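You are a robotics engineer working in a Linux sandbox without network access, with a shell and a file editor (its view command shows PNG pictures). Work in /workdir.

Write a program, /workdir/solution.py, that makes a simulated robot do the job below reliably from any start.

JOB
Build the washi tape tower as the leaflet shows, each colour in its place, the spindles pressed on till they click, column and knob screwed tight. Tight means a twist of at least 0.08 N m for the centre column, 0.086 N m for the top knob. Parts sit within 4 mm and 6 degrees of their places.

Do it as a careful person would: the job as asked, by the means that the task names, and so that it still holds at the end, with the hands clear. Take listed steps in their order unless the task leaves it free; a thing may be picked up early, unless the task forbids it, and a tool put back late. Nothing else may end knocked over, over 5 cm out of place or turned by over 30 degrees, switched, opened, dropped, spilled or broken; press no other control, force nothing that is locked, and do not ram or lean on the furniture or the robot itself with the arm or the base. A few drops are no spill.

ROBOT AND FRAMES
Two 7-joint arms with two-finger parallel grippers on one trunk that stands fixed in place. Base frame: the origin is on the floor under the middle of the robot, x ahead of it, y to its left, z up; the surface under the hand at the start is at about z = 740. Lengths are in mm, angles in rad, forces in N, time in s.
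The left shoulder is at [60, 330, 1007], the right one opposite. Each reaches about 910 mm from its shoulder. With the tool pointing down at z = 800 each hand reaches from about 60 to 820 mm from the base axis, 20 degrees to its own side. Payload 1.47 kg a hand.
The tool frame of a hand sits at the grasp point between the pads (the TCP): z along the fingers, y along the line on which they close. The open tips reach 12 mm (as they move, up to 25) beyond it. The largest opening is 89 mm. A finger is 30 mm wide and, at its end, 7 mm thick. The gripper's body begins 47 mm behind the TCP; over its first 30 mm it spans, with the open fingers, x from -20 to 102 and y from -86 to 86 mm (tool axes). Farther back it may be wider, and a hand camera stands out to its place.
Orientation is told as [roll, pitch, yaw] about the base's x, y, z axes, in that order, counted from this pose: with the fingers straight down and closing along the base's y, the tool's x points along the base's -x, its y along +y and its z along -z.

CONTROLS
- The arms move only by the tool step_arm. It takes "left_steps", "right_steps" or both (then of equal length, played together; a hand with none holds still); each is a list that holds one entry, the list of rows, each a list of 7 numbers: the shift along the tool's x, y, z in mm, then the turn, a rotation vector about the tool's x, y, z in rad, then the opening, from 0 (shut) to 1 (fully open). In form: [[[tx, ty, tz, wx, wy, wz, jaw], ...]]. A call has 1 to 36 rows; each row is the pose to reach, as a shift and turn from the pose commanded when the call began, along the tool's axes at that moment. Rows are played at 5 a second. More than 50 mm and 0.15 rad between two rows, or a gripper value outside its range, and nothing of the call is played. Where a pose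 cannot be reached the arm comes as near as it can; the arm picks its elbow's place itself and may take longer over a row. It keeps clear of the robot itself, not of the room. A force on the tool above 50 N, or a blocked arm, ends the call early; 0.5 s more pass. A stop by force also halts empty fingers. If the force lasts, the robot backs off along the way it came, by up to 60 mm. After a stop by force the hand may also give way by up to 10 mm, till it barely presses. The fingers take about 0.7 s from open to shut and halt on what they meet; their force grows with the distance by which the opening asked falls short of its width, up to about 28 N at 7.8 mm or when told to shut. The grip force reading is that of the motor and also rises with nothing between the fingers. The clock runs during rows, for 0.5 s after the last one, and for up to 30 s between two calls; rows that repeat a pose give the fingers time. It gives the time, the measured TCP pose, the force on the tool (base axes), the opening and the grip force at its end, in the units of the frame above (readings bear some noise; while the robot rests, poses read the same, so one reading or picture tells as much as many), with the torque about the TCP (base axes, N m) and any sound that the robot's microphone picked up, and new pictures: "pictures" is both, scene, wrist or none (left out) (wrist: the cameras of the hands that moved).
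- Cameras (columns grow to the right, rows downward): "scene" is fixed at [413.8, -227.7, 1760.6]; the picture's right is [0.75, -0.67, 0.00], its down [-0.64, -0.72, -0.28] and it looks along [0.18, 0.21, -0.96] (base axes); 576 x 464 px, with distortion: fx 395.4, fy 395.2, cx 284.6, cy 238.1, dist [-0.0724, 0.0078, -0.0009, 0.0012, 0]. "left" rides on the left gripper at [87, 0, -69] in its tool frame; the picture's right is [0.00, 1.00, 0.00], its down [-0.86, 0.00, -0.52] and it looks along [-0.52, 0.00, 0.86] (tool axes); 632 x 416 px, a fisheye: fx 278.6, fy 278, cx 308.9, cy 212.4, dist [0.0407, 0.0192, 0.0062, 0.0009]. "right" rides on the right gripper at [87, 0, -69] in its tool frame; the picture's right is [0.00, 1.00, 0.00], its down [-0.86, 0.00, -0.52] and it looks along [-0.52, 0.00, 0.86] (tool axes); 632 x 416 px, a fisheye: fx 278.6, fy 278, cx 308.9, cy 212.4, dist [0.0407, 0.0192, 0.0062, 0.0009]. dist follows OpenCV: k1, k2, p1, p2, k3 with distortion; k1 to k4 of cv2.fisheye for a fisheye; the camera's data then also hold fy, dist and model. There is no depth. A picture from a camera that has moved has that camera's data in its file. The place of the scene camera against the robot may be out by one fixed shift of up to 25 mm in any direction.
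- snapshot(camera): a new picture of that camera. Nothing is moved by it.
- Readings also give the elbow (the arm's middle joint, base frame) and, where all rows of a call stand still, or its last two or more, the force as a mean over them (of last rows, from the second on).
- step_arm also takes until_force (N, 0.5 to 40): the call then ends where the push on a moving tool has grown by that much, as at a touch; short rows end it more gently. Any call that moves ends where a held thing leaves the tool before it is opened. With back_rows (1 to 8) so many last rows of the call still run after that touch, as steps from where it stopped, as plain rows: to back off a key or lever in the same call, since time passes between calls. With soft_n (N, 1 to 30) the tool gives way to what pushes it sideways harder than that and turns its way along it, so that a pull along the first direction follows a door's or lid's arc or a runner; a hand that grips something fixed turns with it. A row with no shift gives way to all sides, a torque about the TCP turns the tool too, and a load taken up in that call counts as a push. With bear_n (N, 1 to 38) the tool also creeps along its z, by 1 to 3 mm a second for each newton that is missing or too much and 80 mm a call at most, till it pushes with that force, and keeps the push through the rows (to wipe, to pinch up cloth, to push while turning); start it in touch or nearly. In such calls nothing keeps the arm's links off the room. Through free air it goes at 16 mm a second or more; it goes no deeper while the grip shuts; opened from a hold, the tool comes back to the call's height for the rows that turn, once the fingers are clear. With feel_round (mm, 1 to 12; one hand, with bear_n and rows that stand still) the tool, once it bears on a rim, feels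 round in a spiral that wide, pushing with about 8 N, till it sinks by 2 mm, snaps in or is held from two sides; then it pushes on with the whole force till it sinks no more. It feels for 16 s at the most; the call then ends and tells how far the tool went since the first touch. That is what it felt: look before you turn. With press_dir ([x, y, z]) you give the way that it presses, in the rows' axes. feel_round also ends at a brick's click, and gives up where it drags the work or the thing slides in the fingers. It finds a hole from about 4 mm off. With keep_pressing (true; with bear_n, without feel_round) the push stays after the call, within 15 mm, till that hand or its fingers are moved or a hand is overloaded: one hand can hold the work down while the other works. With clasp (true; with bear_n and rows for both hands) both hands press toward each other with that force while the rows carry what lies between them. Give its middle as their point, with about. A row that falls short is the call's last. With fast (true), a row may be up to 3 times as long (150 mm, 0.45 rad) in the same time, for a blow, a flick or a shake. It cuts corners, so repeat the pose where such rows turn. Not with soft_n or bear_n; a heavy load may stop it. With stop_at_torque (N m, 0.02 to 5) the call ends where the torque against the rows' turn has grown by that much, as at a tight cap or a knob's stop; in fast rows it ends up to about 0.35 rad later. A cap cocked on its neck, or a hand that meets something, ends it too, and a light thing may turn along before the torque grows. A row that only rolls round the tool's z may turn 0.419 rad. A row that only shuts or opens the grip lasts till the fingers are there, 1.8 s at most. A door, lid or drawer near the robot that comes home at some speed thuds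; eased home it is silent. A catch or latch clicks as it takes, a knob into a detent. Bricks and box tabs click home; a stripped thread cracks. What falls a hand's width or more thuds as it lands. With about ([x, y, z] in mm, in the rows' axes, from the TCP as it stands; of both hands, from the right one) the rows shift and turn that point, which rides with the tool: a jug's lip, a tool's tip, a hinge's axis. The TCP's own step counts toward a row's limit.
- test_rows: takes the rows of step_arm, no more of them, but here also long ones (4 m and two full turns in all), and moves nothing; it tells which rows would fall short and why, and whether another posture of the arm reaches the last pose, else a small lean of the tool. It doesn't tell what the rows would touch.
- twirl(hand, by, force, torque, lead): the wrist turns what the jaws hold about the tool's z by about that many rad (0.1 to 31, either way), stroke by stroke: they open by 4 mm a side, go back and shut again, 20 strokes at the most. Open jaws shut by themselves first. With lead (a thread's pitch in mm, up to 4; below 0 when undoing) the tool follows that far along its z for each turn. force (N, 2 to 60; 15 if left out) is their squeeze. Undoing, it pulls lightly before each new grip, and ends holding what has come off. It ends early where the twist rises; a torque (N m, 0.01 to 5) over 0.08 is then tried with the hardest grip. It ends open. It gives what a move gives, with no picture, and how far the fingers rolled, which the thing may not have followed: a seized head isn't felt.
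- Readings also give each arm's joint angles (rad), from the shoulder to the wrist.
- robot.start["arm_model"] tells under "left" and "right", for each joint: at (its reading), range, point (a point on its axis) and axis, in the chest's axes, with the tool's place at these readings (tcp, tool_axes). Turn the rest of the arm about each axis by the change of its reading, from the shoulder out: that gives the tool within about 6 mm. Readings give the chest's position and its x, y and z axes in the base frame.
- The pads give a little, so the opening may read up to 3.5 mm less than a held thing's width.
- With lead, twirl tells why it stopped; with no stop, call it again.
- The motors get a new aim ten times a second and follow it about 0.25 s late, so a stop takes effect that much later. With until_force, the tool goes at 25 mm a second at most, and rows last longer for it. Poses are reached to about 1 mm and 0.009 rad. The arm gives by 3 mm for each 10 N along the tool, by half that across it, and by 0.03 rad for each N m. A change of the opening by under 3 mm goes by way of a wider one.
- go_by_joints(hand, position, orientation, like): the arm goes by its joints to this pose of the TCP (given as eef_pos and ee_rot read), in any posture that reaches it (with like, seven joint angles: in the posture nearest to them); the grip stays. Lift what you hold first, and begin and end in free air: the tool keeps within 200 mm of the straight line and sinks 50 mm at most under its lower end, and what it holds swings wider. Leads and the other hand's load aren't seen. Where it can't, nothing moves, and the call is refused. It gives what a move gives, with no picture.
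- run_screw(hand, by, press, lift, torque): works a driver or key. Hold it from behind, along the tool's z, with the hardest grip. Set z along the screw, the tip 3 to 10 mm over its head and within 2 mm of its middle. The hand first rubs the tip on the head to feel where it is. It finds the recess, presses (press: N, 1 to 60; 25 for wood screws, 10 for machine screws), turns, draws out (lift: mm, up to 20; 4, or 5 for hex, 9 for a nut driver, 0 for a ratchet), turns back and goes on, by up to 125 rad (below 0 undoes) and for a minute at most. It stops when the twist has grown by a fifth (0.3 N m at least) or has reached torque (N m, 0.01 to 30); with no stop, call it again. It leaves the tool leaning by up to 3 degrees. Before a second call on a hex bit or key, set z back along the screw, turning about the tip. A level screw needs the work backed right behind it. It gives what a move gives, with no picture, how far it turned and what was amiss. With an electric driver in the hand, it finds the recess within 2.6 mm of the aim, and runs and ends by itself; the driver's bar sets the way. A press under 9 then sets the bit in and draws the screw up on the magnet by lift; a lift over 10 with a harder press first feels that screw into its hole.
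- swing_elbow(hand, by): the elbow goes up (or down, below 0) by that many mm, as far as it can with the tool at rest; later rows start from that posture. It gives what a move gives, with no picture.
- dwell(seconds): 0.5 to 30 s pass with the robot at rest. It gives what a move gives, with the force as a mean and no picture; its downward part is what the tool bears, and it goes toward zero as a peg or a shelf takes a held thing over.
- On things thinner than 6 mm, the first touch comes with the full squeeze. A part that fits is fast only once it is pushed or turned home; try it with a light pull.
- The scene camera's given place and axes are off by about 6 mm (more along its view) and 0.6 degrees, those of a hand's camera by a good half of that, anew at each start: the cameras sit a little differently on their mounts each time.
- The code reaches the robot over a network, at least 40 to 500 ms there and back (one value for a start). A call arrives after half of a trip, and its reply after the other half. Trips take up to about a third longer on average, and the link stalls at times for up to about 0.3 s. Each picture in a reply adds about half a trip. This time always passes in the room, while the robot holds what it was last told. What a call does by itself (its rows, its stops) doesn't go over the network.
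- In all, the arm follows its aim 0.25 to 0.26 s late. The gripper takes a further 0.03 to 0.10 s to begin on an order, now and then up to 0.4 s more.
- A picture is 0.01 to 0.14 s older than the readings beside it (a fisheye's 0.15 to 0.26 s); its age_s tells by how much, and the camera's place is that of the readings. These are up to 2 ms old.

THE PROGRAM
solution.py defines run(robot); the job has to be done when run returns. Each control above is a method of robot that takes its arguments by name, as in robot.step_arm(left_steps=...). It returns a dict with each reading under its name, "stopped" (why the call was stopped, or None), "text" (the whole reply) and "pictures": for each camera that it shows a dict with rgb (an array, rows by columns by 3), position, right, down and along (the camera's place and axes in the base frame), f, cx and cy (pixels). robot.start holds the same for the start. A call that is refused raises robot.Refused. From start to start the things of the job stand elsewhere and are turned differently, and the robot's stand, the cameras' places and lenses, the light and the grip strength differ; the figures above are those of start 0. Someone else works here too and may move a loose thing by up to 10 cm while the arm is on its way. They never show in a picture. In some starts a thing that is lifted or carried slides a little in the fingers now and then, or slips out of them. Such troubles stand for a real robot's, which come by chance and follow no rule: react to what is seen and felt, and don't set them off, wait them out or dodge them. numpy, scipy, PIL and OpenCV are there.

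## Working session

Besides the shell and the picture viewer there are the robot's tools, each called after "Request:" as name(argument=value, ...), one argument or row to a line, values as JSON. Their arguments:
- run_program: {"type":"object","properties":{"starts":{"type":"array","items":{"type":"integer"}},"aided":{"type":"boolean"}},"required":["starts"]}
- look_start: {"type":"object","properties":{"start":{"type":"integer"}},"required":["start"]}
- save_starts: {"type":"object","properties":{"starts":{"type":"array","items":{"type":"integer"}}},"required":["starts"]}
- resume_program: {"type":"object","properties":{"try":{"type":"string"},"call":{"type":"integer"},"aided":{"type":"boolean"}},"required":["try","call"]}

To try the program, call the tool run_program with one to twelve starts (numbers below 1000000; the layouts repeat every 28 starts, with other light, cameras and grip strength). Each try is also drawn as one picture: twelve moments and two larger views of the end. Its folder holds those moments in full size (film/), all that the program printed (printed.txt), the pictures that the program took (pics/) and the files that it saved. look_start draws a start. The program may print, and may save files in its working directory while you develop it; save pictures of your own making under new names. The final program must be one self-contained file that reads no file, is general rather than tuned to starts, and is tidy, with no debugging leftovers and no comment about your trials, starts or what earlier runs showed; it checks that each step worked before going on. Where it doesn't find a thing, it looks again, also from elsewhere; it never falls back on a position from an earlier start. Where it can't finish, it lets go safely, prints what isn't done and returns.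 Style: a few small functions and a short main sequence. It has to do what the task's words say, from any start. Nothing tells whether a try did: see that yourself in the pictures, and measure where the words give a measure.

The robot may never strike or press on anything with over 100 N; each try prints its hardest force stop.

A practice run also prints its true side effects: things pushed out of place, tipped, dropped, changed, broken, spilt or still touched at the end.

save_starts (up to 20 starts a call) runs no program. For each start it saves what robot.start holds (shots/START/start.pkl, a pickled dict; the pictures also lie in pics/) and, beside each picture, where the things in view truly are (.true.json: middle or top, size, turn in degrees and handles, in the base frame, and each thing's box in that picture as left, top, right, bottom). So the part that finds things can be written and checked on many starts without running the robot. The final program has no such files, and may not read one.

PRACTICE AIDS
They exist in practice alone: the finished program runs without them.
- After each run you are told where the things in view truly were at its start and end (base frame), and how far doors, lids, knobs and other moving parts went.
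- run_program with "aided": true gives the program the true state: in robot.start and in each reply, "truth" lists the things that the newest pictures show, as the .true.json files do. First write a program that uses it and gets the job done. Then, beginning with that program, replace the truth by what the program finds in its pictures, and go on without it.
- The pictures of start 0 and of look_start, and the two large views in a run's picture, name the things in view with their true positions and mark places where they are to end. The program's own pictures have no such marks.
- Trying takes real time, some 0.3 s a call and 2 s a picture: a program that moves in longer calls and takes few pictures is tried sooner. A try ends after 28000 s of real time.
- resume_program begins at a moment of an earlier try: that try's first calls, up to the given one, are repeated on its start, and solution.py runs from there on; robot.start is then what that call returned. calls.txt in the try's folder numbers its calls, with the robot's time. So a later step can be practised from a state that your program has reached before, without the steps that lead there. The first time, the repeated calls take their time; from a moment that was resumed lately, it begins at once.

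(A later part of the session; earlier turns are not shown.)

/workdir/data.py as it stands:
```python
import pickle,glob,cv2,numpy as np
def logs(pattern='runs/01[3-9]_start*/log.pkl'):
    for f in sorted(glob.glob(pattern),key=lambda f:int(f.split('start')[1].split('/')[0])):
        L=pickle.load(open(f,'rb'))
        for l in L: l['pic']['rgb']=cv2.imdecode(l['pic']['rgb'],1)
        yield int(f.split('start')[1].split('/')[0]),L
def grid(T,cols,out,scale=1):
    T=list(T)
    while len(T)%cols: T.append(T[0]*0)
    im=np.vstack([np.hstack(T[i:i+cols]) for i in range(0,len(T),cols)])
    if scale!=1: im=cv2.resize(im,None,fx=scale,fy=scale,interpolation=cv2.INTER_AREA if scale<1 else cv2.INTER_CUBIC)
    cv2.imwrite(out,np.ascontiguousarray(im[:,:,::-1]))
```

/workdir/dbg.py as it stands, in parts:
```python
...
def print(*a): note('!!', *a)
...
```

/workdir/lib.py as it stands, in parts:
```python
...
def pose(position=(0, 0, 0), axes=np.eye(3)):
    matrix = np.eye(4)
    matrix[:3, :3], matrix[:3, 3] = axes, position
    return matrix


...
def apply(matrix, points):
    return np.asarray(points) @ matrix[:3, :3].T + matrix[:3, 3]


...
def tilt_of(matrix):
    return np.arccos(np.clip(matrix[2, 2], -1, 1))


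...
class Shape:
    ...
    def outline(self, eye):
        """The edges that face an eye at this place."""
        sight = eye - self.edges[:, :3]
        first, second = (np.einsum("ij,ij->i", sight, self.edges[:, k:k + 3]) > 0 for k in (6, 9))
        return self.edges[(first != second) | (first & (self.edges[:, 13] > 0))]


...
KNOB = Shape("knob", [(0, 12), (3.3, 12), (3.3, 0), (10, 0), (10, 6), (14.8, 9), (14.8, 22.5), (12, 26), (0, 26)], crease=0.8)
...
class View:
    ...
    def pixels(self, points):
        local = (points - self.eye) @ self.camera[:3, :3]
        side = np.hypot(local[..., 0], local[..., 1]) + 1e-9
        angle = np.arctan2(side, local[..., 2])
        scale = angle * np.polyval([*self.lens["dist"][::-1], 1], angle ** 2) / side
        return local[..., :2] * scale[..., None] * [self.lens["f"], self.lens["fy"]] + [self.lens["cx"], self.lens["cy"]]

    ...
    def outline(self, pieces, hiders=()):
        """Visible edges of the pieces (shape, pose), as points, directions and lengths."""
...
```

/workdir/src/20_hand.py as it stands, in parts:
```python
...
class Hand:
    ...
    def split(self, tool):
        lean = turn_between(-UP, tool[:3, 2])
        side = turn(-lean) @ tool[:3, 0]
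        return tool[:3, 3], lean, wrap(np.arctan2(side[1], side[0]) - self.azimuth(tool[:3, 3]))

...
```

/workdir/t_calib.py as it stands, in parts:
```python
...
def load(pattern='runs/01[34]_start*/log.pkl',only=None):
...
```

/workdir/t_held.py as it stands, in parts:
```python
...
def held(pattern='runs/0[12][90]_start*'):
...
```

```bash
cd /workdir && cat src/70_act.py src/80_main.py dbg.py rep.py replay.py t_held.py ed.py
```

```text
# ---------------------------------------------------------------- handling

# For each shape: the heights over the base's foot at which it meets the tips that it has to go over,
# and how far past a tip it must get to be on it.
ENTRIES = {COLUMN: ((36.0,), 5.0), SPINDLE: ((36.0,), 5.0), ROLL: ((80.0,), 7.0), CROWN: ((106.6, 91.3), 4.0),
           COLLAR: ((106.6,), 4.0), KNOB: ((106.6,), 1.9)}
FASTENED = (COLUMN, SPINDLE, KNOB)
SIDESTEPS = [pose(offset) for offset in [0 * UP, *1.1 * ring(6)[[0, 3, 1, 4, 2, 5]], *2.1 * ring(12)[1::2]]]
TWISTS = [pose(axes=turn(UP * angle)) for angle in (0, 0.025, -0.025, 0.05, -0.05)]


def choose_part(bench, step):
    """The part to take up next for a step, with a grasp; a neighbour that is in the way goes first."""
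    parts = sorted((part for part in bench.loose if part.kind == step.kind),
                   key=lambda part: 200 * tilt_of(part.place) + np.linalg.norm(part.middle - bench.base[:3, 3]))
    if not parts:
        raise Setback(f"the {step.name} is not to be seen")
    bench.focus = parts[0].middle
    gaps = {other: np.linalg.norm(other.middle - bench.focus) - other.shape.reach - parts[0].shape.reach
            for other in bench.loose if other not in parts}
    for part in parts + [other for other in sorted(gaps, key=gaps.get) if gaps[other] < 50]:
        grasp = plan_grasp(bench, part, step)
        if grasp:
            bench.focus = part.middle
            return part, grasp
    raise Setback(f"the fingers cannot get at the {step.name}")


def grips(hand, shape):
    return -5 < hand.width - HOLDS[shape][0] < 2


def pick_up(bench, step):
    """Look at the chosen part from close by, grip it and check the grip."""
    part, (hand, tool, load, gap) = choose_part(bench, step)
    width, planned = HOLDS[part.shape][0], part.place
    view = bench.use(hand).look(tool, bench.clear_height() + 25, opening=width + gap)
    if not bench.still_there(part, view) or np.linalg.norm(part.middle - bench.focus) > 4:
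        raise Setback(f"the {part.name} is not where it was")
    tool = part.place @ np.linalg.inv(planned) @ tool
    frame = tool @ load.place
    tool = shifted(tool, UP * max(intrusion(bench.heights(part)[0], tool, gripper_points(width, gap)) + TIP_MARGIN, 0))
    if not hand.move(hand.raised(tool, hand.aim[2, 3] - 10), tool, until_force=7):
        raise Setback(f"the fingers met something on their way to the {part.name}")
    hand.move(opening=0)
    if not grips(hand, part.shape):
        raise Setback(f"the fingers did not get hold of the {part.name}")
    held = np.linalg.inv(hand.pose) @ frame
    lean = rotation_vector(held[:3, :3] @ load.place[:3, :3].T) * [0, 1, 0]
    hand.load = Part(*part.kind, pose(held[:3, 3] * [1, 0, 1], turn(lean) @ load.place[:3, :3]))
    bench.loose.remove(part)


def check_load(hand, view):
    """Measure how the part sits in the fingers, in case it has slid or swung; tells whether it was seen."""
    load, axes = hand.load, hand.pose[:3, :3]
    place = hand.pose @ load.place

    def attempt(start, spread):
        start, support, _ = refined(load.shape, start, [view], spread, axes, reaches=(4, 3, 2, 2))
        return support * np.sqrt(colour_fit(*load.kind, start, [view], light=0.6)), start

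    kept = attempt(place, [0.5, 0.2, 0.1, 0.003, 0.005, 0.003])
    pads = hand.pose @ pose(UP * 16)
    slid = max((attempt(shifted(pads @ pose(axes=turn([0, swing, 0])) @ np.linalg.inv(pads) @ place, -UP * drop),
                        [2, 0.2, 3, 0.003, 0.1, 0.003]) for drop in (0, 4, 9) for swing in (0, -0.2, 0.2)),
               key=lambda found: found[0])
    quality, place = kept if kept[0] > 0.85 * slid[0] else slid
    if quality > 0.2:
        load.place = np.linalg.inv(hand.pose) @ place
    return quality > 0.2


def lower(hand, by, force, stride):
    """Let the held part down until it is that much lower or meets something."""
    hand.move(shifted(hand.aim, -UP * by), until_force=force, stride=stride)
    if not grips(hand, hand.load.shape):
        raise Setback(f"the {hand.load.name} slipped out")


def height_over(hand, goal):
    return (hand.pose @ hand.load.place - goal)[2, 3]


def approach(hand, goal, height):
    """Bring the held part straight down to this height over its goal."""
    tool = goal @ np.linalg.inv(hand.load.place)
    if not hand.move(hand.raised(tool, hand.aim[2, 3] - 10), shifted(tool, UP * height), until_force=7):
        raise Setback(f"the {hand.load.name} met something on its way down")


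def thread_on(hand, goal, entry, depth, search):
    """Lower the held part over a tip at this height above its goal, feeling round if it lands on the rim."""
    hold = np.linalg.inv(hand.load.place)
    for offset in search:
        hand.settle(shifted(goal @ offset @ hold, UP * (entry + 2)), hand.load.place[:3, 3])
        lower(hand, depth + 4.5, 3, 0.8)
        if height_over(hand, goal) < entry - depth:
            return goal @ offset
    raise Setback(f"the {hand.load.name} does not go on")


def press_home(hand, goal):
    """Slide the held part down to its seat; a spindle has to click there."""
    snaps = hand.load.shape is SPINDLE
    for force in (12, 16, 22) if snaps else (4, 6, 9):
        lower(hand, height_over(hand, goal) + (0.4 * force if snaps else 1.5), force, 1.5 if snaps else 3)
        if "snap" in hand.reply["text"] if snaps else height_over(hand, goal) < 1.5:
            return
    raise Setback(f"the {hand.load.name} does not go home")


def screw_tight(hand, goal):
    """Turn the held part down its thread until the twist rises to its torque; if it jams or spins, undo it."""
    lower(hand, height_over(hand, goal), 3, 0.8)
    turned = 0.0
    for _ in range(4):
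        reply = hand.twirl(by=25, lead=1, force=25, torque=SCREWED[hand.load.shape])
        turned += reply["fingers rolled"]
        if "torque" in (reply["stopped"] or ""):
            if turned > 2 * np.pi:
                return
            break
    hand.twirl(by=-4 * np.pi, lead=-1, force=25)
    raise Setback(f"the {hand.load.name} does not get tight")


def release(bench, hand):
    hand.load = None
    hand.move(opening=hand.width + RELEASE_GAP)
    hand.move(hand.raised(hand.aim, bench.clear_height() + 25))


def fit(bench, hand, step, goal):
    """Put the held part on its seat and make sure of it: by the twist, by the click or by a picture."""
    entries, depth = ENTRIES[step.shape]
    approach(hand, goal, entries[0] - step.place[2, 3] + 5)
    for entry, search in zip(entries, (SIDESTEPS, TWISTS)):
        goal = thread_on(hand, goal, entry - step.place[2, 3], depth, search)
    (screw_tight if step.shape in SCREWED else press_home)(hand, goal)
    release(bench, hand)
    if step.shape not in FASTENED and not bench.on_seat(step, hand.look()):
        raise Setback(f"the {step.name} is not to be seen on its seat")
    bench.built.append(step)


def put_down(bench, hand, step):
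    """Take the held part to its seat and fit it there, or else to a free spot."""
    load = hand.load
    goal, seat = plan_placing(bench, hand, step)
    tool, on_base, bench.focus = goal @ np.linalg.inv(load.place), np.linalg.inv(bench.base) @ goal, goal[:3, 3]
    hang = max(25, *(-(apply(load.place, load.shape.corners) @ axes[2, :3]).min() for axes in (tool, hand.pose)))
    view = hand.look(tool, bench.clear_height() + hang)
    seen = check_load(hand, view)
    if seat and not seen:
        raise Setback(f"the {load.name} is not in the fingers as it should be")
    if seat and not bench.tower_at(bench.base, [view], [load.moved(hand.pose).piece]):
        raise Setback("the tower is not where it was")
    goal = bench.base @ on_base
    if best_placing(bench, hand, load, [goal], seat, bench.heights(), hand.pose) is None:
        raise Setback(f"the {load.name} has shifted in the fingers")
    if seat:
        fit(bench, hand, seat, goal)
    else:
        approach(hand, goal, 4 if seen else 25)
        lower(hand, height_over(hand, goal) + 8, 2.5, 1)
        bench.loose.append(Part(*load.kind, goal))
        release(bench, hand)


def recover(bench, step):
    """After a setback, find out whether a part is still in the fingers, and where everything else is."""
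    hand = bench.active
    if hand.load:
        hand.move(opening=0)
        if not grips(hand, hand.load.shape):
            hand.load, bench.focus = None, hand.pose[:3, 3]
    if not hand.load:
        release(bench, hand)
        hand = bench.use(min(bench.hands, key=lambda hand: np.linalg.norm(hand.shoulder - bench.focus)))
    views = bench.search_near(hand, bench.focus)
    if step.kind in bench.missing() and any(bench.on_seat(step, view) for view in views):
        if step.shape in FASTENED:
            bench.loose.append(step.moved(shifted(bench.base, 3 * UP)))
        else:
            bench.built.append(step)
    if bench.missing() and not hand.load:
        bench.search_table()
# ---------------------------------------------------------------- the job

def prepare(bench):
    for _ in range(3):
        try:
            return bench.get_bearings()
        except Setback as setback:
            print(f"Looking again: {setback}.")
    raise Setback("the work place could not be made out")


def carry_out(bench, step):
    """Get the step's part onto its seat, by way of free spots where one grip will not do."""
    failures = 0
    for bench.round in range(16):
        try:
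            if failures:
                recover(bench, step)
            if step not in bench.built and not bench.active.load:
                pick_up(bench, step)
                failures = 0
            if bench.active.load:
                put_down(bench, bench.active, step if failures < 2 else None)
            failures = 0
        except Setback as setback:
            print(f"Trying again: {setback}.")
            failures += 1
        if step in bench.built:
            return
    raise Setback(f"the {step.name} could not be fitted")


def withdraw(bench):
    """Set down what is still held and take the hand out of the way."""
    hand = bench.active
    with contextlib.suppress(Setback):
        if hand.load:
            put_down(bench, hand, None)
    if hand.load:
        hand.move(shifted(hand.aim, UP * (TABLE_TOP - hand.aim[2, 3])), until_force=3)
        release(bench, hand)
    with contextlib.suppress(Setback):
        hand.park()


def run(robot):
    bench = Bench(robot)
    try:
        prepare(bench)
        for step in STEPS:
            carry_out(bench, step)
        print("The tower is built.")
    except (Setback, robot.Refused) as setback:
        print(f"Stopped: {setback}. Not done: {', '.join(step.name for step in STEPS if step not in bench.built)}.")
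    withdraw(bench)


# ---- development only: logging
import builtins, pickle, time, traceback
LOG, TRACE, _n, RATE, CUR, B, FURN = [], [], [0], [], [None], [], []
def note(*a): TRACE.append(' '.join(map(str, a)))
def print(*a): note('!!', *a)
def _wrap_robot(robot):
    class Spy:
        start, Refused = robot.start, robot.Refused
        def __getattr__(self, name):
            def call(**kw):
                try: r = getattr(robot, name)(**kw)
                except robot.Refused as e:
                    note('   REFUSED', name, str(e)[:200]); raise
                _n[0] += 1
                side = kw.get('hand') or ('left' if 'left_steps' in kw else 'right')
                extra = [l[:170] for l in r['text'].split('\n') if l and not l.startswith(('left_', 'right_', 'chest', 'time_s')) and 'picture' not in l and 'truth' not in l]
                rows = len(kw[side + '_steps'][0]) if name == 'step_arm' else name
                if name != 'snapshot': note(f"      #{_n[0]} t{r['time_s']:.0f} {side[0]} {rows} {'uf' if 'until_force' in kw else ''}", r[side + '_eef_pos'], 'w', r[side + '_width'], 'F', r[side + '_force'], 'j', np.round(r[side + '_joint angles'], 1), *extra)
                return r
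            return call
    return Spy()
def _truth(view, shape, place):
    m = apply(place, shape.middle); T = [t for t in view.truth if shape.name in t['name']]
    if not T: return ''
    t = min(T, key=lambda t: np.linalg.norm(m - t['centre'])); c = np.array(t['centre'])
    if shape is CROWN: c = c - 12.5 * heading(np.radians(t['yaw'] - 90))
    if shape is BASE: c = c - 6 * UP
    return f"err{(m - c).round(1)} tilt{np.degrees(tilt_of(place)):.0f}/{t['tilt']}"
_read = Hand.read
def read(self, reply, aim=None):
    _read(self, reply, aim)
    if aim is not None and not self.arrived and not reply['stopped']:
        note('   SHORT', (self.pose - aim)[:3, 3].round(1), rotation_vector(self.pose[:3, :3] @ aim[:3, :3].T).round(3), 'slack%.0f' % self.slack(aim))
    return reply
Hand.read = read
_look = Hand.look
def look(self, *a, **k):
    v = _look(self, *a, **k); v.truth = self.reply.get('truth') or []; v.n = len(LOG)
    pic = dict(v.lens); pic['rgb'] = cv2.imencode('.png', pic['rgb'])[1]
    LOG.append(dict(side=self.side, tool=self.pose, width=self.width, pic=pic, truth=v.truth, call=_n[0], mount=self.mount, white=self.white,
                    load=self.load and (self.load.shape.name, self.load.colour, self.load.place), base=B[0].base, built=len(B[0].built),
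                    loose=[(p.shape.name, p.colour, p.place) for p in B[0].loose], furniture=FURN and FURN[-1]))
    return v
Hand.look = look
_align, _floor = align, floor_map
def align(*a, **k):
    r = _align(*a, **k); RATE.append(r[1]); return r
def floor_map(*a): FURN.append(a); return _floor(*a)
_still = Bench.still_there
def still(self, part, view):
    m = part.middle; r = _still(self, part, view); h = view.hand
    note(f" {'pick' if part in self.loose else ' seat'} #{_n[0]} v{view.n} {part.name} {h.side[0]} {part.middle.round()} q{part.quality:.2f} d{np.linalg.norm(part.middle - m):.1f}", _truth(view, *part.piece), 'lean%.0f' % np.degrees(np.linalg.norm(h.split(h.pose)[1])))
    return r
Bench.still_there = still
_check = check_load
def check_load(hand, view):
    old = hand.load.place; RATE.clear(); r = _check(hand, view)
    d = hand.load.place @ np.linalg.inv(old)
    note(f"  load #{_n[0]} v{view.n} {hand.load.name} w{hand.width} su{RATE[0]:.2f}/{max(RATE[1:]):.2f} d{(apply(hand.load.place, hand.load.shape.middle) - apply(old, hand.load.shape.middle)).round(1)} r{np.degrees(rotation_vector(d[:3, :3])[1]):.1f}", _truth(view, hand.load.shape, hand.pose @ hand.load.place))
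    return r
_tower = Bench.tower_at
def tower_at(self, base, views, *a):
    old = self.base; r = _tower(self, base, views, *a)
    note(f"  tower su{RATE[-1]:.2f} d{(self.base - old)[:2, 3].round(1)} r{np.degrees(rotation_vector(self.base[:3, :3] @ old[:3, :3].T)[2]):.1f}", _truth(views[0], BASE, self.base)); return r
Bench.tower_at = tower_at
_lower = lower
def lower(hand, by, force, stride):
    try: _lower(hand, by, force, stride)
    finally:
        foot = (np.linalg.inv(B[0].base) @ hand.pose @ hand.load.place)[:3, 3]; seat = CUR[0].place[:3, 3]
        note(f"   low #{_n[0]} {CUR[0].name} {(foot - seat).round(1)} {'stop' if hand.reply['stopped'] else ''}")
_carry = carry_out
def carry_out(bench, step):
    CUR[0] = step; note('STEP', step.name, '#%d' % _n[0], 'cpu%.0f' % time.process_time()); _carry(bench, step)
_find = find_parts
def find_parts(views, kinds, *a, **k):
    r = _find(views, kinds, *a, **k)
    note(' found', len(r), 'of', len(kinds), f'v{views[0].n}', *[f'{p.name}{p.middle[:2].round()}q{p.quality:.2f}t{np.degrees(tilt_of(p.place)):.0f}' for p in r if len(kinds) < 8 or p.quality < .35 or p.shape is KNOB]); return r
_init = Bench.__init__
def init(self, robot): B.append(self); _init(self, robot)
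Bench.__init__ = init
_cal = Bench.calibrate
def cal(self, hand, views):
    m = hand.mount
    try: _cal(self, hand, views)
    finally: note(' calib', hand.side, 'su%.2f' % RATE[-1], (np.linalg.inv(m) @ hand.mount)[:3, 3].round(1), self.base[:2, 3].round(1))
Bench.calibrate = cal
_run = run
def run(robot):
    np.set_printoptions(suppress=True, linewidth=200)
    try: _run(_wrap_robot(robot))
    except Exception: note('!!', traceback.format_exc())
    pickle.dump(LOG, open('log.pkl', 'wb'))
    open('trace.txt', 'w').write('\n'.join(TRACE) + '\n')
    builtins.print(len(B[0].built), 'built;', sum(l.startswith('!!') for l in TRACE) - 1, 'setbacks')
import sys,glob,re,numpy as np
for d in sorted(glob.glob(f'runs/{sys.argv[1]}_start*'),key=lambda d:int(d.split('start')[1])):
    if len(sys.argv)>2 and d.split('start')[1] not in sys.argv[2:]: continue
    try: T=open(d+'/trace.txt').read().split('\n')
    except OSError: print(d,'no trace'); continue
    calls=[l for l in T if l.startswith('      #')]
    def low(tag,pat):
        v=[(float(re.search(pat,l).group(1)),l.split()[2]) for l in T if l.startswith(tag)]
        v=[x for x in v if x[0]>0.12]
        return '%.2f@%s'%min(v) if v else '-'
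    rolled=[float(x) for l in calls for x in re.findall(r'fingers rolled: (-?[\d.]+)',l)]
    print('==',d[5:],*calls[-1].split()[:2],'pick',low(' pick',r' q([\d.]+)'),'seat',low('  seat',r' q([\d.]+)'),'tower',low('  tower',r'su([\d.]+)'),'lows',sum(l.startswith('   low') for l in T),'picks',sum(l.startswith(' pick') for l in T),'twirl',np.round(rolled).astype(int).tolist())
    n=''
    for i,l in enumerate(T):
        if l.startswith('      #'):
            n=l.split()[0]
            m=re.search(r'(heard: (?!snap).*|stopped: (?!the twist)(?!.*until_force)(?!.*push).*)',l)
            if m: print('    ',i+1,n,m.group(1)[:130])
        elif l.startswith(('!!','   SHORT','   REFUSED')) and 'is built' not in l or l.startswith(' found') and l.split()[1]!=l.split()[3]: print('    ',i+1,n,l.strip()[:150])
from dev import *
import types
np.set_printoptions(suppress=True,linewidth=200,precision=2)
SH={s.name:s for s in (COLUMN,SPINDLE,ROLL,CROWN,COLLAR,KNOB)}
class Run:
    def __init__(s,name):
        s.name=name; s.L=pickle.load(open(f'runs/{name}/log.pkl','rb'))
        st=pickle.load(open(f"shots/{int(name.split('start')[1])%28}/start.pkl",'rb'))
        s.bench=b=Bench(types.SimpleNamespace(start=st)); s.H={h.side:h for h in b.hands}
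        for h in b.hands:
            l=[l for l in s.L if l['side']==h.side and l['white'] is not None]
            if l: h.mount,h.white=l[-1]['mount'],l[-1]['white']
        s.V={}
    def view(s,i):
        if i not in s.V:
            l=s.L[i]; h=s.H[l['side']]; h.pose,h.width=l['tool'],l['width']; p=dict(l['pic']); p['rgb']=cv2.imdecode(p['rgb'],1)
            s.V[i]=View(p,h); s.V[i].truth=l['truth']
        return s.V[i]
    def at(s,i):
        b,l=s.bench,s.L[i]
        if b.mat is None:
            if s.L[-1].get('furniture'): b.mat,s.leaflet=s.L[-1]['furniture']
            else:
                V=[s.view(k) for k in range(8)]; b.mat=find_mat(V); s.leaflet=find_leaflet([v for v in V if v.tool[0,3]>600],b.mat)
            b.floor=floor_map(b.mat,s.leaflet)
        b.base=l['base']; b.built=STEPS[:l['built']]; b.loose=[Part(SH[n],c,p) for n,c,p in l['loose']]
        h=b.active=s.H[l['side']]; h.pose=h.aim=l['tool']; h.width=l['width']
        h.load=l['load'] and Part(SH[l['load'][0]],*l['load'][1:])
        return b
from replay import *
import os
def held(pattern='runs/0[12][90]_start*'):
    f='view/held.pkl'
    if not os.path.exists(f):
        out=[]
        for d in sorted(glob.glob(pattern)):
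            if not os.path.exists(d+'/log.pkl') or d[5:8] not in('019','020'): continue
            r=Run(d[5:])
            for i,l in enumerate(r.L):
                if l['load'] and not r.L[i-1]['load'] and not (d.endswith('019_start0') and i>42):
                    h=r.H[l['side']]; out.append(dict(l,run=d[5:],i=i,mount=h.mount,white=h.white,loose=None))
        pickle.dump(out,open(f,'wb'))
    for l in pickle.load(open(f,'rb')):
        h=types.SimpleNamespace(side=l['side'],pose=l['tool'],width=l['width'],mount=l['mount'],white=l['white'],load=Part(SH[l['load'][0]],*l['load'][1:]))
        l['view']=lambda l=l,h=h:View(dict(l['pic'],rgb=cv2.imdecode(l['pic']['rgb'],1)),h)
        m=apply(l['tool'],h.load.middle); T=[t for t in l['truth'] if l['load'][0] in t['name']]
        t=min(T,key=lambda t:np.linalg.norm(m-t['centre'])) if T else None
        if t and np.linalg.norm(m-t['centre'])>20: t=None
        if t:
            t=dict(t,centre=np.array(t['centre'],float)+[0,0,.4])
            if h.load.shape is CROWN: t['centre']-=12.5*heading(np.radians(t['yaw']-90))
        yield l,h,t
if __name__=='__main__':
    D=list(held()); print(len(D))
    def score(name,shapes,spread):
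        S=[(l['view'](),h) for l,h,t in D if h.load.shape.name==name][::3 if name=='roll' else 1]
        for tag,sh in shapes:
            R=[refined(sh,h.pose@h.load.place,[v],spread,h.pose[:3,:3],reaches=(4,3,2,2)) for v,h in S]
            d=np.array([(np.linalg.inv(h.pose)@r[0]-h.load.place)[:3,3] for r,(v,h) in zip(R,S)])
            print(name,tag,'su',np.mean([r[1] for r in R]).round(3),np.percentile([r[1] for r in R],5).round(2),'d',np.median(d,0),d.std(0))
    sp=[1,.3,1,.003,.005,.003]
    def roll(i,o,h,c=0): return (i,o,h,c),Shape('roll',[(i,7),(i,0),(o-c,0)]+([(o,c),(o,h-c)] if c else [])+[(o-c,h),(i,h),(i,7)])
    score('roll',[roll(15.3,21.6,15),roll(15.3,22,15),roll(15,21.6,15),roll(15,22,15),roll(15,22,14.5),roll(14.7,22,15),roll(15,22.3,15),roll(15,22,15.4)],sp)
def sub(f,*pairs):
    f='src/'+f if not f.endswith('dbg.py') else f; s=open(f).read()
    for a,b in pairs:
        if isinstance(a,tuple): i=s.index(a[0]); a=s[i:s.index(a[1],i) if a[1] else None]
        assert s.count(a)==1,(f,a,s.count(a)); s=s.replace(a,b)
    open(f,'w').write(s)
```

```bash
cd /workdir && python rep.py 020 | grep -v SHORT | cut -c1-170 | head -90
```

```text
== 020_start0 #315 t888 pick 0.51@v25 seat 0.30@v33 tower 0.37@d[0. lows 41 picks 16 twirl [19, 18, 16, 4]
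     363 #257 !! Trying again: the crown does not go on.
== 020_start2 #311 t1020 pick 0.32@v55 seat 0.29@v36 tower 0.57@d[ lows 35 picks 17 twirl [19, 0, 18, 16, 4]
     394 #280 !! Trying again: the knob has shifted in the fingers.
== 020_start4 #323 t1078 pick 0.46@v55 seat 0.32@v33 tower 0.52@d[0.5 lows 38 picks 19 twirl [18, 18, 16, 4]
== 020_start5 #354 t1088 pick 0.50@v18 seat 0.29@v36 tower 0.51@d[ lows 42 picks 21 twirl [19, 0, 19, 16, 3]
     116 #89 !! Trying again: the spindle is not where it was.
== 020_start6 #330 t1088 pick 0.44@v55 seat 0.29@v39 tower 0.57@d[-0.1 lows 40 picks 19 twirl [19, 0, 18, 16, 4]
== 020_start7 #340 t1013 pick 0.47@v64 seat 0.22@v46 tower 0.54@d[0.3 lows 39 picks 19 twirl [18, 0, 19, 16, 4]
     322 #233 !! Trying again: the black roll is not to be seen on its seat.
     335 #244 found 2 of 3 v47 knob[ 778. -129.]q0.50t3 collar[ 555. -181.]q0.63t0
== 020_start8 #341 t972 pick 0.52@v63 seat 0.19@v57 tower 0.53@d[-0.1 lows 38 picks 17 twirl [18, 18, 16, 6]
     160 #119 !! Trying again: the purple roll is not to be seen on its seat.
     171 #128 found 2 of 3 v25 orange roll[ 530. -267.]q0.57t0 collar[ 586. -260.]q0.61t0
     421 #303 !! Trying again: the collar is not to be seen on its seat.
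     432 #312 found 1 of 2 v58 knob[568. -16.]q0.54t0
== 020_start10 #363 t1166 pick 0.50@v67 seat 0.34@v44 tower 0.55@d[-0.1 lows 40 picks 22 twirl [19, 0, 19, 16, 4]
     415 #296 !! Trying again: the fingers did not get hold of the collar.
     463 #330 !! Trying again: the knob has shifted in the fingers.
== 020_start11 #288 t902 pick 0.43@v57 seat 0.33@v29 tower 0.56@d[-0. lows 37 picks 17 twirl [18, 18, 16, 4]
== 020_start12 #249 t666 pick 0.54@v18 seat 0.36@v29 tower 0.63@d[-0.2 lows 16 picks 8 twirl [18]
     193 #137 !! Trying again: the red roll has shifted in the fingers.
     204 #145 !! Trying again: there is no place for the roll as it is held.
     214 #152 !! Trying again: there is no place for the roll as it is held.
     224 #159 !! Trying again: there is no place for the roll as it is held.
     234 #166 !! Trying again: there is no place for the roll as it is held.
     244 #173 !! Trying again: there is no place for the roll as it is held.
     254 #180 !! Trying again: there is no place for the roll as it is held.
     264 #187 !! Trying again: there is no place for the roll as it is held.
     274 #194 !! Trying again: there is no place for the roll as it is held.
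     283 #201 found 1 of 2 v56 collar[694. -49.]q0.58t0
     284 #201 !! Trying again: there is no place for the roll as it is held.
     294 #208 !! Trying again: there is no place for the roll as it is held.
     304 #215 !! Trying again: there is no place for the roll as it is held.
     314 #222 !! Trying again: there is no place for the roll as it is held.
     324 #229 !! Trying again: there is no place for the roll as it is held.
     334 #236 !! Trying again: there is no place for the roll as it is held.
     344 #243 !! Trying again: there is no place for the roll as it is held.
     345 #243 !! Stopped: the red roll could not be fitted. Not done: red roll, pink roll, white roll, orange roll, black roll, blue roll, yellow roll, crown, colla
== 020_start21 #340 t1091 pick 0.52@v63 seat 0.31@v32 tower 0.54@d[-0. lows 42 picks 20 twirl [19, 0, 19, 16, 4]
== 020_start23 #293 t767 pick 0.55@v22 seat 0.39@v39 tower 0.70@d[-0. lows 16 picks 10 twirl [18]
     127 #98 heard: thud stopped in row 3 (left hand): the held thing left the tool; the commanded pose is now the measured one
     128 #98 !! Trying again: the spindle met something on its way down.
     201 #151 !! Trying again: the purple roll has shifted in the fingers.
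     243 #180 !! Trying again: the green roll has shifted in the fingers.
     255 #189 !! Trying again: there is no place for the roll as it is held.
     265 #196 !! Trying again: there is no place for the roll as it is held.
     275 #203 !! Trying again: there is no place for the roll as it is held.
     285 #210 !! Trying again: there is no place for the roll as it is held.
     295 #217 !! Trying again: there is no place for the roll as it is held.
     305 #224 !! Trying again: there is no place for the roll as it is held.
     315 #231 !! Trying again: there is no place for the roll as it is held.
     325 #238 !! Trying again: there is no place for the roll as it is held.
     335 #245 !! Trying again: there is no place for the roll as it is held.
     345 #252 !! Trying again: there is no place for the roll as it is held.
     355 #259 !! Trying again: there is no place for the roll as it is held.
     365 #266 !! Trying again: there is no place for the roll as it is held.
     375 #273 !! Trying again: there is no place for the roll as it is held.
     385 #280 !! Trying again: there is no place for the roll as it is held.
     395 #287 !! Trying again: there is no place for the roll as it is held.
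     396 #287 !! Stopped: the green roll could not be fitted. Not done: green roll, red roll, pink roll, white roll, orange roll, black roll, blue roll, yellow roll
```

```bash
cd /workdir && grep -v '^      #' runs/020_start12/trace.txt | cut -c1-190 | sed -n 1,75p; cat runs/020_start12/printed.txt | tail -30 | cut -c1-300
```

```text
 calib right su0.83 [-1.7  4.9  2.9] [649.9  98.3]
 calib left su0.87 [5.6 1.  2.7] [649.9  98.4]
 found 16 of 16 v0 knob[ 544. -223.]q0.49t0
STEP column #26 cpu44
 pick #30 v14 column r [ 779. -179.  790.] q0.62 d0.1 err[-0.2  0.2  0.3] tilt0/0 lean11
  load #34 v15 column w18.0 su0.64/0.65 d[-0.2  0.1 -0. ] r-0.1 err[-0.4  0.1 -0.4] tilt0/0
   low #36 column [-274.4  -87.2  -33.2] stop
 pick #41 v16 column l [380.   0. 781.] q0.67 d0.4 err[-0.4  0.1  0.3] tilt0/0 lean0
  load #45 v17 column w18.1 su0.82/0.84 d[-0.6  0.  -0. ] r-0.0 err[-0.3 -0.  -0.1] tilt0/1
  tower su0.87 d[-0.  -0.4] r-0.0 err[-0.2  0.   0. ] tilt0/0
   low #50 column [-0.3  0.   4.7] 
   low #51 column [-0.7 -0.   2.6] stop
STEP spindle #54 cpu47
 pick #57 v18 spindle l [499.  50. 782.] q0.54 d0.7 err[-0.2  0.5  0.1] tilt1/0 lean1
  load #61 v19 spindle w27.2 su0.74/0.77 d[-0.5  0.  -0. ] r0.1 err[-0.7  0.6 -0.8] tilt0/1
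  tower su0.83 d[-0.2  0.1] r0.0 err[-0.4  0.1  0. ] tilt0/0
   low #66 spindle [ 0.5  0.  10. ] stop
   low #68 spindle [-1.   0.5  5.5] 
   SHORT [ 0.3 -0.1  4.4] [-0.     0.003  0.   ] slack125
   low #69 spindle [-0.7  0.7 -0.9] 
   SHORT [-0.7  1.2 -6.1] [-0.     0.003  0.   ] slack111
STEP spindle #71 cpu49
 pick #73 v20 spindle l [ 570. -105.  783.] q0.58 d0.2 err[0.2 0.3 0.6] tilt0/0 lean0
  load #77 v21 spindle w27.9 su0.73/0.80 d[-0.4 -0.  -0. ] r-0.1 err[-0.2  0.  -0.3] tilt0/0
  tower su0.63 d[-0.2  0.1] r-0.0 err[-0.6  0.2  0. ] tilt0/0
   low #80 spindle [ 0.2 -0.   4.1] 
   SHORT [ 0.3 -0.   4.4] [0.    0.001 0.   ] slack43
   low #81 spindle [ 0.3 -0.  -0.3] 
STEP spindle #83 cpu51
 pick #86 v22 spindle r [ 735. -231.  783.] q0.66 d0.1 err[0.1 0.3 0.7] tilt0/0 lean0
  load #90 v23 spindle w27.7 su0.68/0.73 d[-0.4  0.  -0. ] r-0.1 err[ 0.   0.3 -0.2] tilt1/1
  tower su0.85 d[ 0.2 -0. ] r0.1 err[-0.4  0.2  0. ] tilt0/0
   low #93 spindle [ 0.  -0.1  4.4] 
   SHORT [0.  0.  4.2] [-0.002 -0.001 -0.   ] slack39
   low #94 spindle [ 0.2 -0.1 -0.5] 
STEP purple roll #96 cpu52
 pick #100 v24 purple roll l [431. -78. 747.] q0.72 d0.2 err[-0.4  0.1  0.5] tilt0/0 lean0
  load #105 v25 purple roll w42.3 su0.62/0.66 d[-0.3 -0.  -0. ] r-0.1 err[ 0.1  0.7 -0.3] tilt0/0
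  tower su0.83 d[ 0.2 -0.1] r-0.2 err[-0.2  0.1  0. ] tilt0/0
   low #108 purple roll [-0.4 -0.3 46.1] 
   low #109 purple roll [ 0.1 -0.2 -0.2] 
  seat #112 v26 purple roll l [624. 140. 781.] q0.48 d0.8 err[-0.2  0.1  0.5] tilt0/0 lean0
STEP green roll #112 cpu54
 pick #114 v27 green roll l [744. 364. 753.] q0.68 d0.3 err[-0.1  0.5 -1. ] tilt21/20 lean18
  load #120 v28 green roll w43.1 su0.57/0.62 d[-0.9 -0.  -0. ] r-0.1 err[-1.7  1.4 -2.2] tilt0/1
  tower su0.66 d[-0.2  0.1] r0.2 err[-0.3  0.2  0. ] tilt0/0
   low #125 green roll [-0.3  0.5 47.4] 
   low #126 green roll [-0.1  0.7 35.7] stop
   low #127 green roll [-0.4  0.3  6.5] stop
   low #128 green roll [-0.1  0.1 -1.4] 
  seat #131 v29 green roll l [701.  99. 781.] q0.36 d1.5 err[0.5 0.3 0.5] tilt0/0 lean0
STEP red roll #131 cpu56
 pick #132 v30 red roll l [666. 267. 757.] q0.70 d0.4 err[-0.   0.1  0.5] tilt0/0 lean0
  load #137 v31 red roll w42.6 su0.35/0.48 d[-0.4 -0.  -0.7] r-3.0 err[0.1 0.2 0.8] tilt3/0
  tower su0.81 d[0.3 0. ] r-0.1 err[-0.   0.3 -0. ] tilt0/0
!! Trying again: the red roll has shifted in the fingers.
  tower su0.70 d[-0.1 -0. ] r-0.0 err[-0.2  0.2 -0. ] tilt0/0
 found 2 of 2 v32 pink roll[519. 150.]q0.45t0 collar[694. -49.]q0.61t0
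!! Trying again: there is no place for the roll as it is held.
  tower su0.68 d[ 0.3 -0.2] r0.1 err[ 0.1  0.  -0. ] tilt0/0
 found 2 of 2 v35 pink roll[519. 149.]q0.47t0 collar[694. -49.]q0.62t0
!! Trying again: there is no place for the roll as it is held.
  tower su0.70 d[-0.1  0. ] r-0.0 err[ 0.   0.1 -0.1] tilt0/0
 found 2 of 2 v38 pink roll[519. 149.]q0.47t0 collar[694. -49.]q0.58t0
!! Trying again: there is no place for the roll as it is held.
  tower su0.70 d[0.  0.3] r-0.0 err[ 0.   0.3 -0.1] tilt0/0
 found 2 of 2 v41 pink roll[519. 150.]q0.45t0 collar[694. -49.]q0.59t0
!! Trying again: there is no place for the roll as it is held.
  tower su0.70 d[-0.  -0.2] r0.0 err[-0.   0.1 -0.1] tilt0/0
 found 2 of 2 v44 pink roll[519. 149.]q0.65t0 collar[694. -49.]q0.60t0
!! Trying again: there is no place for the roll as it is held.
  tower su0.70 d[-0.  -0.2] r0.0 err[-0.  -0.  -0.1] tilt0/0
 found 2 of 2 v47 pink roll[519. 149.]q0.63t0 collar[694. -49.]q0.60t0
!! Trying again: there is no place for the roll as it is held.
  tower su0.69 d[-0.1  0.2] r-0.1 err[-0.1  0.1 -0.2] tilt0/0
6 built; 16 setbacks
```

```bash
cd /workdir && grep -v '^      #' runs/020_start23/trace.txt | cut -c1-190 | sed -n 22,90p
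```

```text
   low #74 spindle [-0.2  0.1  2.6] 
   low #75 spindle [ 0.2  0.8 -0.3] 
STEP spindle #77 cpu46
 pick #79 v20 spindle r [ 419. -152.  753.] q0.62 d0.4 err[-0.3 -0.3 -0.9] tilt90/90 lean1
  load #83 v21 spindle w26.7 su0.52/0.76 d[-0.7  0.   1.9] r0.0 err[-1.3 -0.4 -0. ] tilt90/89
   low #85 spindle [ 105.8 -108.1   -9.6] stop
 pick #91 v22 spindle l [521. 100. 762.] q0.55 d1.5 err[-0.4 -0.1 -1.4] tilt94/90 lean47
  load #97 v23 spindle w27.8 su0.49/0.54 d[ 0.2 -0.   0. ] r0.0 err[-0.8  0.5  0.5] tilt0/4
!! Trying again: the spindle met something on its way down.
 found 2 of 2 v24 spindle[472. 122.]q0.67t91 red roll[605. 196.]q0.67t0
 pick #111 v27 spindle l [472. 122. 762.] q0.68 d0.4 err[-0.4 -0.1 -1. ] tilt91/91 lean1
  load #115 v28 spindle w26.9 su0.61/0.78 d[-1.5  0.   0.7] r-2.0 err[-1.1 -1.1 -0.9] tilt88/90
   low #117 spindle [ 105.8 -128.7  -11.2] stop
 pick #120 v29 spindle l [522. 121. 762.] q0.62 d3.1 err[ 0.3 -0.5 -1.4] tilt93/90 lean47
  load #124 v30 spindle w28.4 su0.56/0.54 d[-0.1 -0.   0. ] r0.0 err[ 0.1 -0.3  0.2] tilt0/3
   low #126 spindle [ 137.  -114.3  -23.2] stop
 pick #131 v31 spindle l [518. 118. 783.] q0.63 d2.4 err[-0.7  0.3  0.6] tilt0/0 lean0
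  load #135 v32 spindle w27.8 su0.78/0.80 d[-0.5  0.2 -0. ] r-0.1 err[0.3 1.2 0.2] tilt0/0
  tower su0.84 d[-0.1 -0.1] r-0.1 err[-0.3  0.3 -0. ] tilt0/0
   low #138 spindle [-0.6  2.3 11.7] stop
   low #140 spindle [-0.1 -1.1  4.1] 
   SHORT [ 0.1 -0.5  4.2] [-0.    -0.002  0.001] slack42
   low #141 spindle [-0.3 -0.5 -0.6] 
   SHORT [ 0.2  1.7 -5.3] [-0.  0.  0.] slack30
STEP purple roll #143 cpu55
 pick #147 v33 purple roll r [394.  92. 747.] q0.74 d0.1 err[0.5 0.1 0.5] tilt0/0 lean0
  load #151 v34 purple roll w43.7 su0.65/0.69 d[-0.6  0.  -0. ] r-0.0 err[-0.4 -0.6 -0.3] tilt0/0
  tower su0.71 d[ 0.4 -0.4] r0.1 err[ 0.2 -0.1 -0. ] tilt0/0
!! Trying again: the purple roll has shifted in the fingers.
  tower su0.74 d[-0.3  0.3] r-0.1 err[-0.1  0.2 -0.1] tilt0/0
 found 1 of 1 v35 orange roll[ 530. -182.]q0.42t0
  load #159 v38 purple roll w43.7 su0.68/0.68 d[-0.2  0.1  0. ] r-0.1 err[ 0.1 -0.6 -0.5] tilt0/0
  tower su0.81 d[ 0.1 -0.1] r0.0 err[ 0.   0.1 -0.1] tilt0/0
   low #162 purple roll [ 0.6 -0.8 51. ] stop
   low #167 purple roll [-0.   0.6 46.6] 
   low #168 purple roll [ 0.7  0.3 -0.4] 
  seat #171 v39 purple roll r [656. -82. 780.] q0.39 d0.6 err[ 0.4 -0.   0.4] tilt0/0 lean0
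STEP green roll #171 cpu58
 pick #175 v40 green roll l [800. 214. 752.] q0.71 d0.3 err[0.3 0.4 0.2] tilt15/13 lean20
  load #180 v41 green roll w43.3 su0.44/0.70 d[ 0.5 -0.  -1.8] r-2.9 err[ 0.5 -0.   0.7] tilt3/4
  tower su0.70 d[-0.  -0.3] r-0.1 err[-0.  -0.2 -0.1] tilt0/0
!! Trying again: the green roll has shifted in the fingers.
  tower su0.77 d[0.2 0.6] r0.0 err[ 0.1  0.4 -0.1] tilt0/0
 found 1 of 1 v42 black roll[510. -42.]q0.60t0
!! Trying again: there is no place for the roll as it is held.
  tower su0.79 d[ 0. -0.] r-0.0 err[ 0.2  0.4 -0.1] tilt0/0
 found 1 of 1 v45 black roll[510. -42.]q0.62t0
!! Trying again: there is no place for the roll as it is held.
  tower su0.74 d[ 0. -0.] r0.0 err[ 0.2  0.3 -0.1] tilt0/0
 found 1 of 1 v48 black roll[510. -42.]q0.57t0
!! Trying again: there is no place for the roll as it is held.
  tower su0.76 d[-0.1 -0.1] r-0.0 err[ 0.1  0.2 -0.2] tilt0/0
 found 1 of 1 v51 black roll[510. -42.]q0.54t0
!! Trying again: there is no place for the roll as it is held.
  tower su0.81 d[ 0. -0.] r0.0 err[ 0.1  0.2 -0.2] tilt0/0
 found 1 of 1 v54 black roll[510. -42.]q0.57t0
!! Trying again: there is no place for the roll as it is held.
  tower su0.79 d[-0.1  0.1] r0.0 err[ 0.   0.3 -0.2] tilt0/0
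 found 1 of 1 v57 black roll[510. -41.]q0.55t0
!! Trying again: there is no place for the roll as it is held.
  tower su0.78 d[ 0.  -0.1] r-0.0 err[ 0.1  0.2 -0.2] tilt0/0
 found 1 of 1 v60 black roll[510. -42.]q0.54t0
!! Trying again: there is no place for the roll as it is held.
  tower su0.79 d[-0.2 -0.1] r-0.0 err[-0.1  0.1 -0.2] tilt0/0
 found 1 of 1 v63 black roll[510. -42.]q0.55t0
!! Trying again: there is no place for the roll as it is held.
  tower su0.79 d[ 0.1 -0. ] r0.1 err[ 0.1  0.1 -0.2] tilt0/0
 found 1 of 1 v66 black roll[510. -42.]q0.58t0
!! Trying again: there is no place for the roll as it is held.
```

```bash
cd /workdir && grep -h '^  load' runs/020_start*/trace.txt | awk '{print}' | python -c "
import sys,re
for l in sys.stdin:
    m=re.search(r'su([\d.]+)/([\d.]+) d\[(.*?)\] r(-?[\d.]+)',l)
    d=[float(x) for x in m.group(3).split()]
    if abs(float(m.group(4)))>1 or abs(d[2])>0.6 or float(m.group(1))<0.4: print(l.rstrip()[:170])
"; grep -h '^  load' runs/020_start*/trace.txt | wc -l
```

```text
  load #53 v17 spindle w27.8 su0.56/0.79 d[-1.3 -0.1  0.3] r-1.4 err[-1.   0.3  0.1] tilt1/1
  load #301 v60 knob w28.9 su0.60/0.71 d[-1.4  0.   1.3] r-0.4
  load #35 v15 column w17.1 su0.66/0.84 d[-0.7  0.1 -0.5] r1.2 err[-0.2  0.6  0.1] tilt89/89
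  load #45 v17 column w17.4 su0.69/0.82 d[-0.9  0.   1.7] r2.9 err[ 0.6 -0.1 -0.3] tilt3/3
  load #116 v27 spindle w27.3 su0.49/0.78 d[-2.2  0.   3.9] r2.5 err[-0.6 -0.2 -1.8] tilt3/1
  load #330 v68 knob w29.5 su0.62/0.73 d[-1.7  0.1  1.7] r-0.3
  load #277 v58 knob w28.7 su0.62/0.73 d[-1.7  0.   1.2] r-0.7
  load #137 v31 red roll w42.6 su0.35/0.48 d[-0.4 -0.  -0.7] r-3.0 err[0.1 0.2 0.8] tilt3/0
  load #280 v56 knob w29.2 su0.50/0.71 d[-1.4  0.1  0.6] r5.0
  load #34 v15 column w17.5 su0.63/0.77 d[-2.2  0.1  1.5] r-1.1 err[-1.2 -1.2 -1.7] tilt91/90
  load #46 v17 column w17.2 su0.20/0.38 d[0. 0. 0.] r0.0 err[-0.7 -1.6 -4.2] tilt0/5
  load #83 v21 spindle w26.7 su0.52/0.76 d[-0.7  0.   1.9] r0.0 err[-1.3 -0.4 -0. ] tilt90/89
  load #115 v28 spindle w26.9 su0.61/0.78 d[-1.5  0.   0.7] r-2.0 err[-1.1 -1.1 -0.9] tilt88/90
  load #180 v41 green roll w43.3 su0.44/0.70 d[ 0.5 -0.  -1.8] r-2.9 err[ 0.5 -0.   0.7] tilt3/4
  load #84 v21 spindle w27.7 su0.32/0.43 d[-1.  -0.   1.4] r0.2 err[-0.9 -0.8  0.4] tilt0/5
  load #152 v32 pink roll w44.6 su0.36/0.50 d[ 0.2  0.  -1.8] r-0.3 err[-0.9 -0.4 -0.4] tilt1/6
  load #305 v60 knob w30.1 su0.32/0.90 d[-0.3  0.1 -1.5] r4.7
  load #80 v21 spindle w26.5 su0.55/0.69 d[-1.3  0.1  0.6] r-2.4 err[-1.9 -0.8 -0.7] tilt88/90
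  load #158 v33 red roll w44.2 su0.43/0.63 d[-0.6  0.  -0.7] r-2.1 err[-2.1 -1.  -1.4] tilt2/2
  load #327 v65 knob w29.6 su0.52/0.72 d[-1.3  0.1  1.8] r-0.6
  load #89 v21 spindle w27.1 su0.66/0.81 d[-0.6  0.2 -0.7] r-1.6 err[0.3 0.3 1. ] tilt1/0
  load #318 v62 knob w29.3 su0.55/0.67 d[-2.   0.1  1.3] r-0.1
  load #327 v64 knob w28.8 su0.54/0.65 d[-1.2  0.1  1.3] r-0.5
207
```

```bash
cd /workdir && cat dev.py && cat > t_k2.py <<'E'
from t_held import *
D=[(l,h,t) for l,h,t in held() if h.load.shape is KNOB]
print(len(D))
ims=[]
for l,h,t in D[:8]:
    v=l['view'](); pl=h.pose@h.load.place
    print(l['run'],l['i'],h.load.place[:3,3],np.degrees(tilt_of(pl)).round())
    c=v.pixels(apply(pl,KNOB.middle)); Z=3
    x0,y0=int(c[0])-60,int(c[1])-60
    im=cv2.resize(np.uint8(v.rgb[y0:y0+120,x0:x0+120]),None,fx=Z,fy=Z,interpolation=cv2.INTER_CUBIC).copy()
    im=np.uint8(np.clip(im*1.5,0,255))
    P=v.pixels(v.outline([(KNOB,pl)])[0])
    for p in P: cv2.circle(im,(int((p[0]-x0+.5)*Z),int((p[1]-y0+.5)*Z)),1,(0,255,0),-1)
    ims.append(im)
cv2.imwrite('view/k2.png',np.vstack([np.hstack(ims[:4]),np.hstack(ims[4:8])])[...,::-1])
E
python t_k2.py
```

```text
from lib import *
import lib, pickle, glob, time
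from data import logs, grid
class FakeHand:
    def __init__(s,side): s.correction=np.zeros(10); s.side=side; s.white=None
def views_of(L):
    H={s:FakeHand(s) for s in('left','right')}
    for side,h in H.items():
        l=[l for l in L if l['side']==side][0]; p=l['pic']
        h.mount=np.linalg.inv(l['tool'])@pose(p['position'],turn(rotation_vector(np.column_stack([p[n] for n in('right','down','along')]))))
    for l in L:
        h=H[l['side']]; h.pose=l['tool']; h.width=l['width']; l['view']=View(l['pic'],h)
    return H
def truth_of(L):
    T={}
    for l in L:
        for t in l['truth']: T[(t['name'],*t['centre'])]=t
    out=[]
    for t in T.values():
        if not any(o['name']==t['name'] and np.linalg.norm(np.subtract(o['centre'],t['centre']))<6 for o in out): out.append(t)
    return out
def overlay(view,pieces,half,n=280,hiders=(),centre=None):
    P=apply(pieces[0][1],pieces[0][0].middle) if centre is None else centre; d=unit(P-view.eye); r=unit(np.cross(d,UP)); u=np.cross(d,r)
    s=np.linspace(-half,half,n)
    im=cv2.remap(view.lens['rgb'],np.float32(view.pixels(P+s[None,:,None]*r+s[:,None,None]*u)),None,cv2.INTER_CUBIC)
    im=np.clip(im*(235/max(np.percentile(im,98),120)),0,255).astype(np.uint8)
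    p,_,_=view.outline(pieces,hiders); q=p-view.eye; q=q*(np.linalg.norm(P-view.eye)/(q@d))[:,None]
    for a,b in zip(q@r,q@u): cv2.circle(im,(int(round((a+half)/2/half*(n-1))),int(round((b+half)/2/half*(n-1)))),1,(0,255,255),-1)
    return im
def label(im,t):
    im=np.ascontiguousarray(im)
    for i,x in enumerate(t.split('\n')): cv2.putText(im,x,(3,13+14*i),0,0.45,(255,0,0),1)
    return im
26
019_start1 64 [-0.37  0.   32.24] 0.0
019_start3 64 [ 2.37 -0.   31.31] 0.0
019_start3 67 [ 1.68 -0.   34.1 ] 0.0
019_start9 55 [ 5.2   0.   13.53] 90.0
019_start9 57 [-5.43 -0.   36.3 ] 0.0
019_start9 59 [ 0.67 -0.   32.99] 0.0
020_start0 60 [ 1.27 -0.   31.51] 0.0
020_start10 68 [-0.78 -0.   33.  ] 0.0
```

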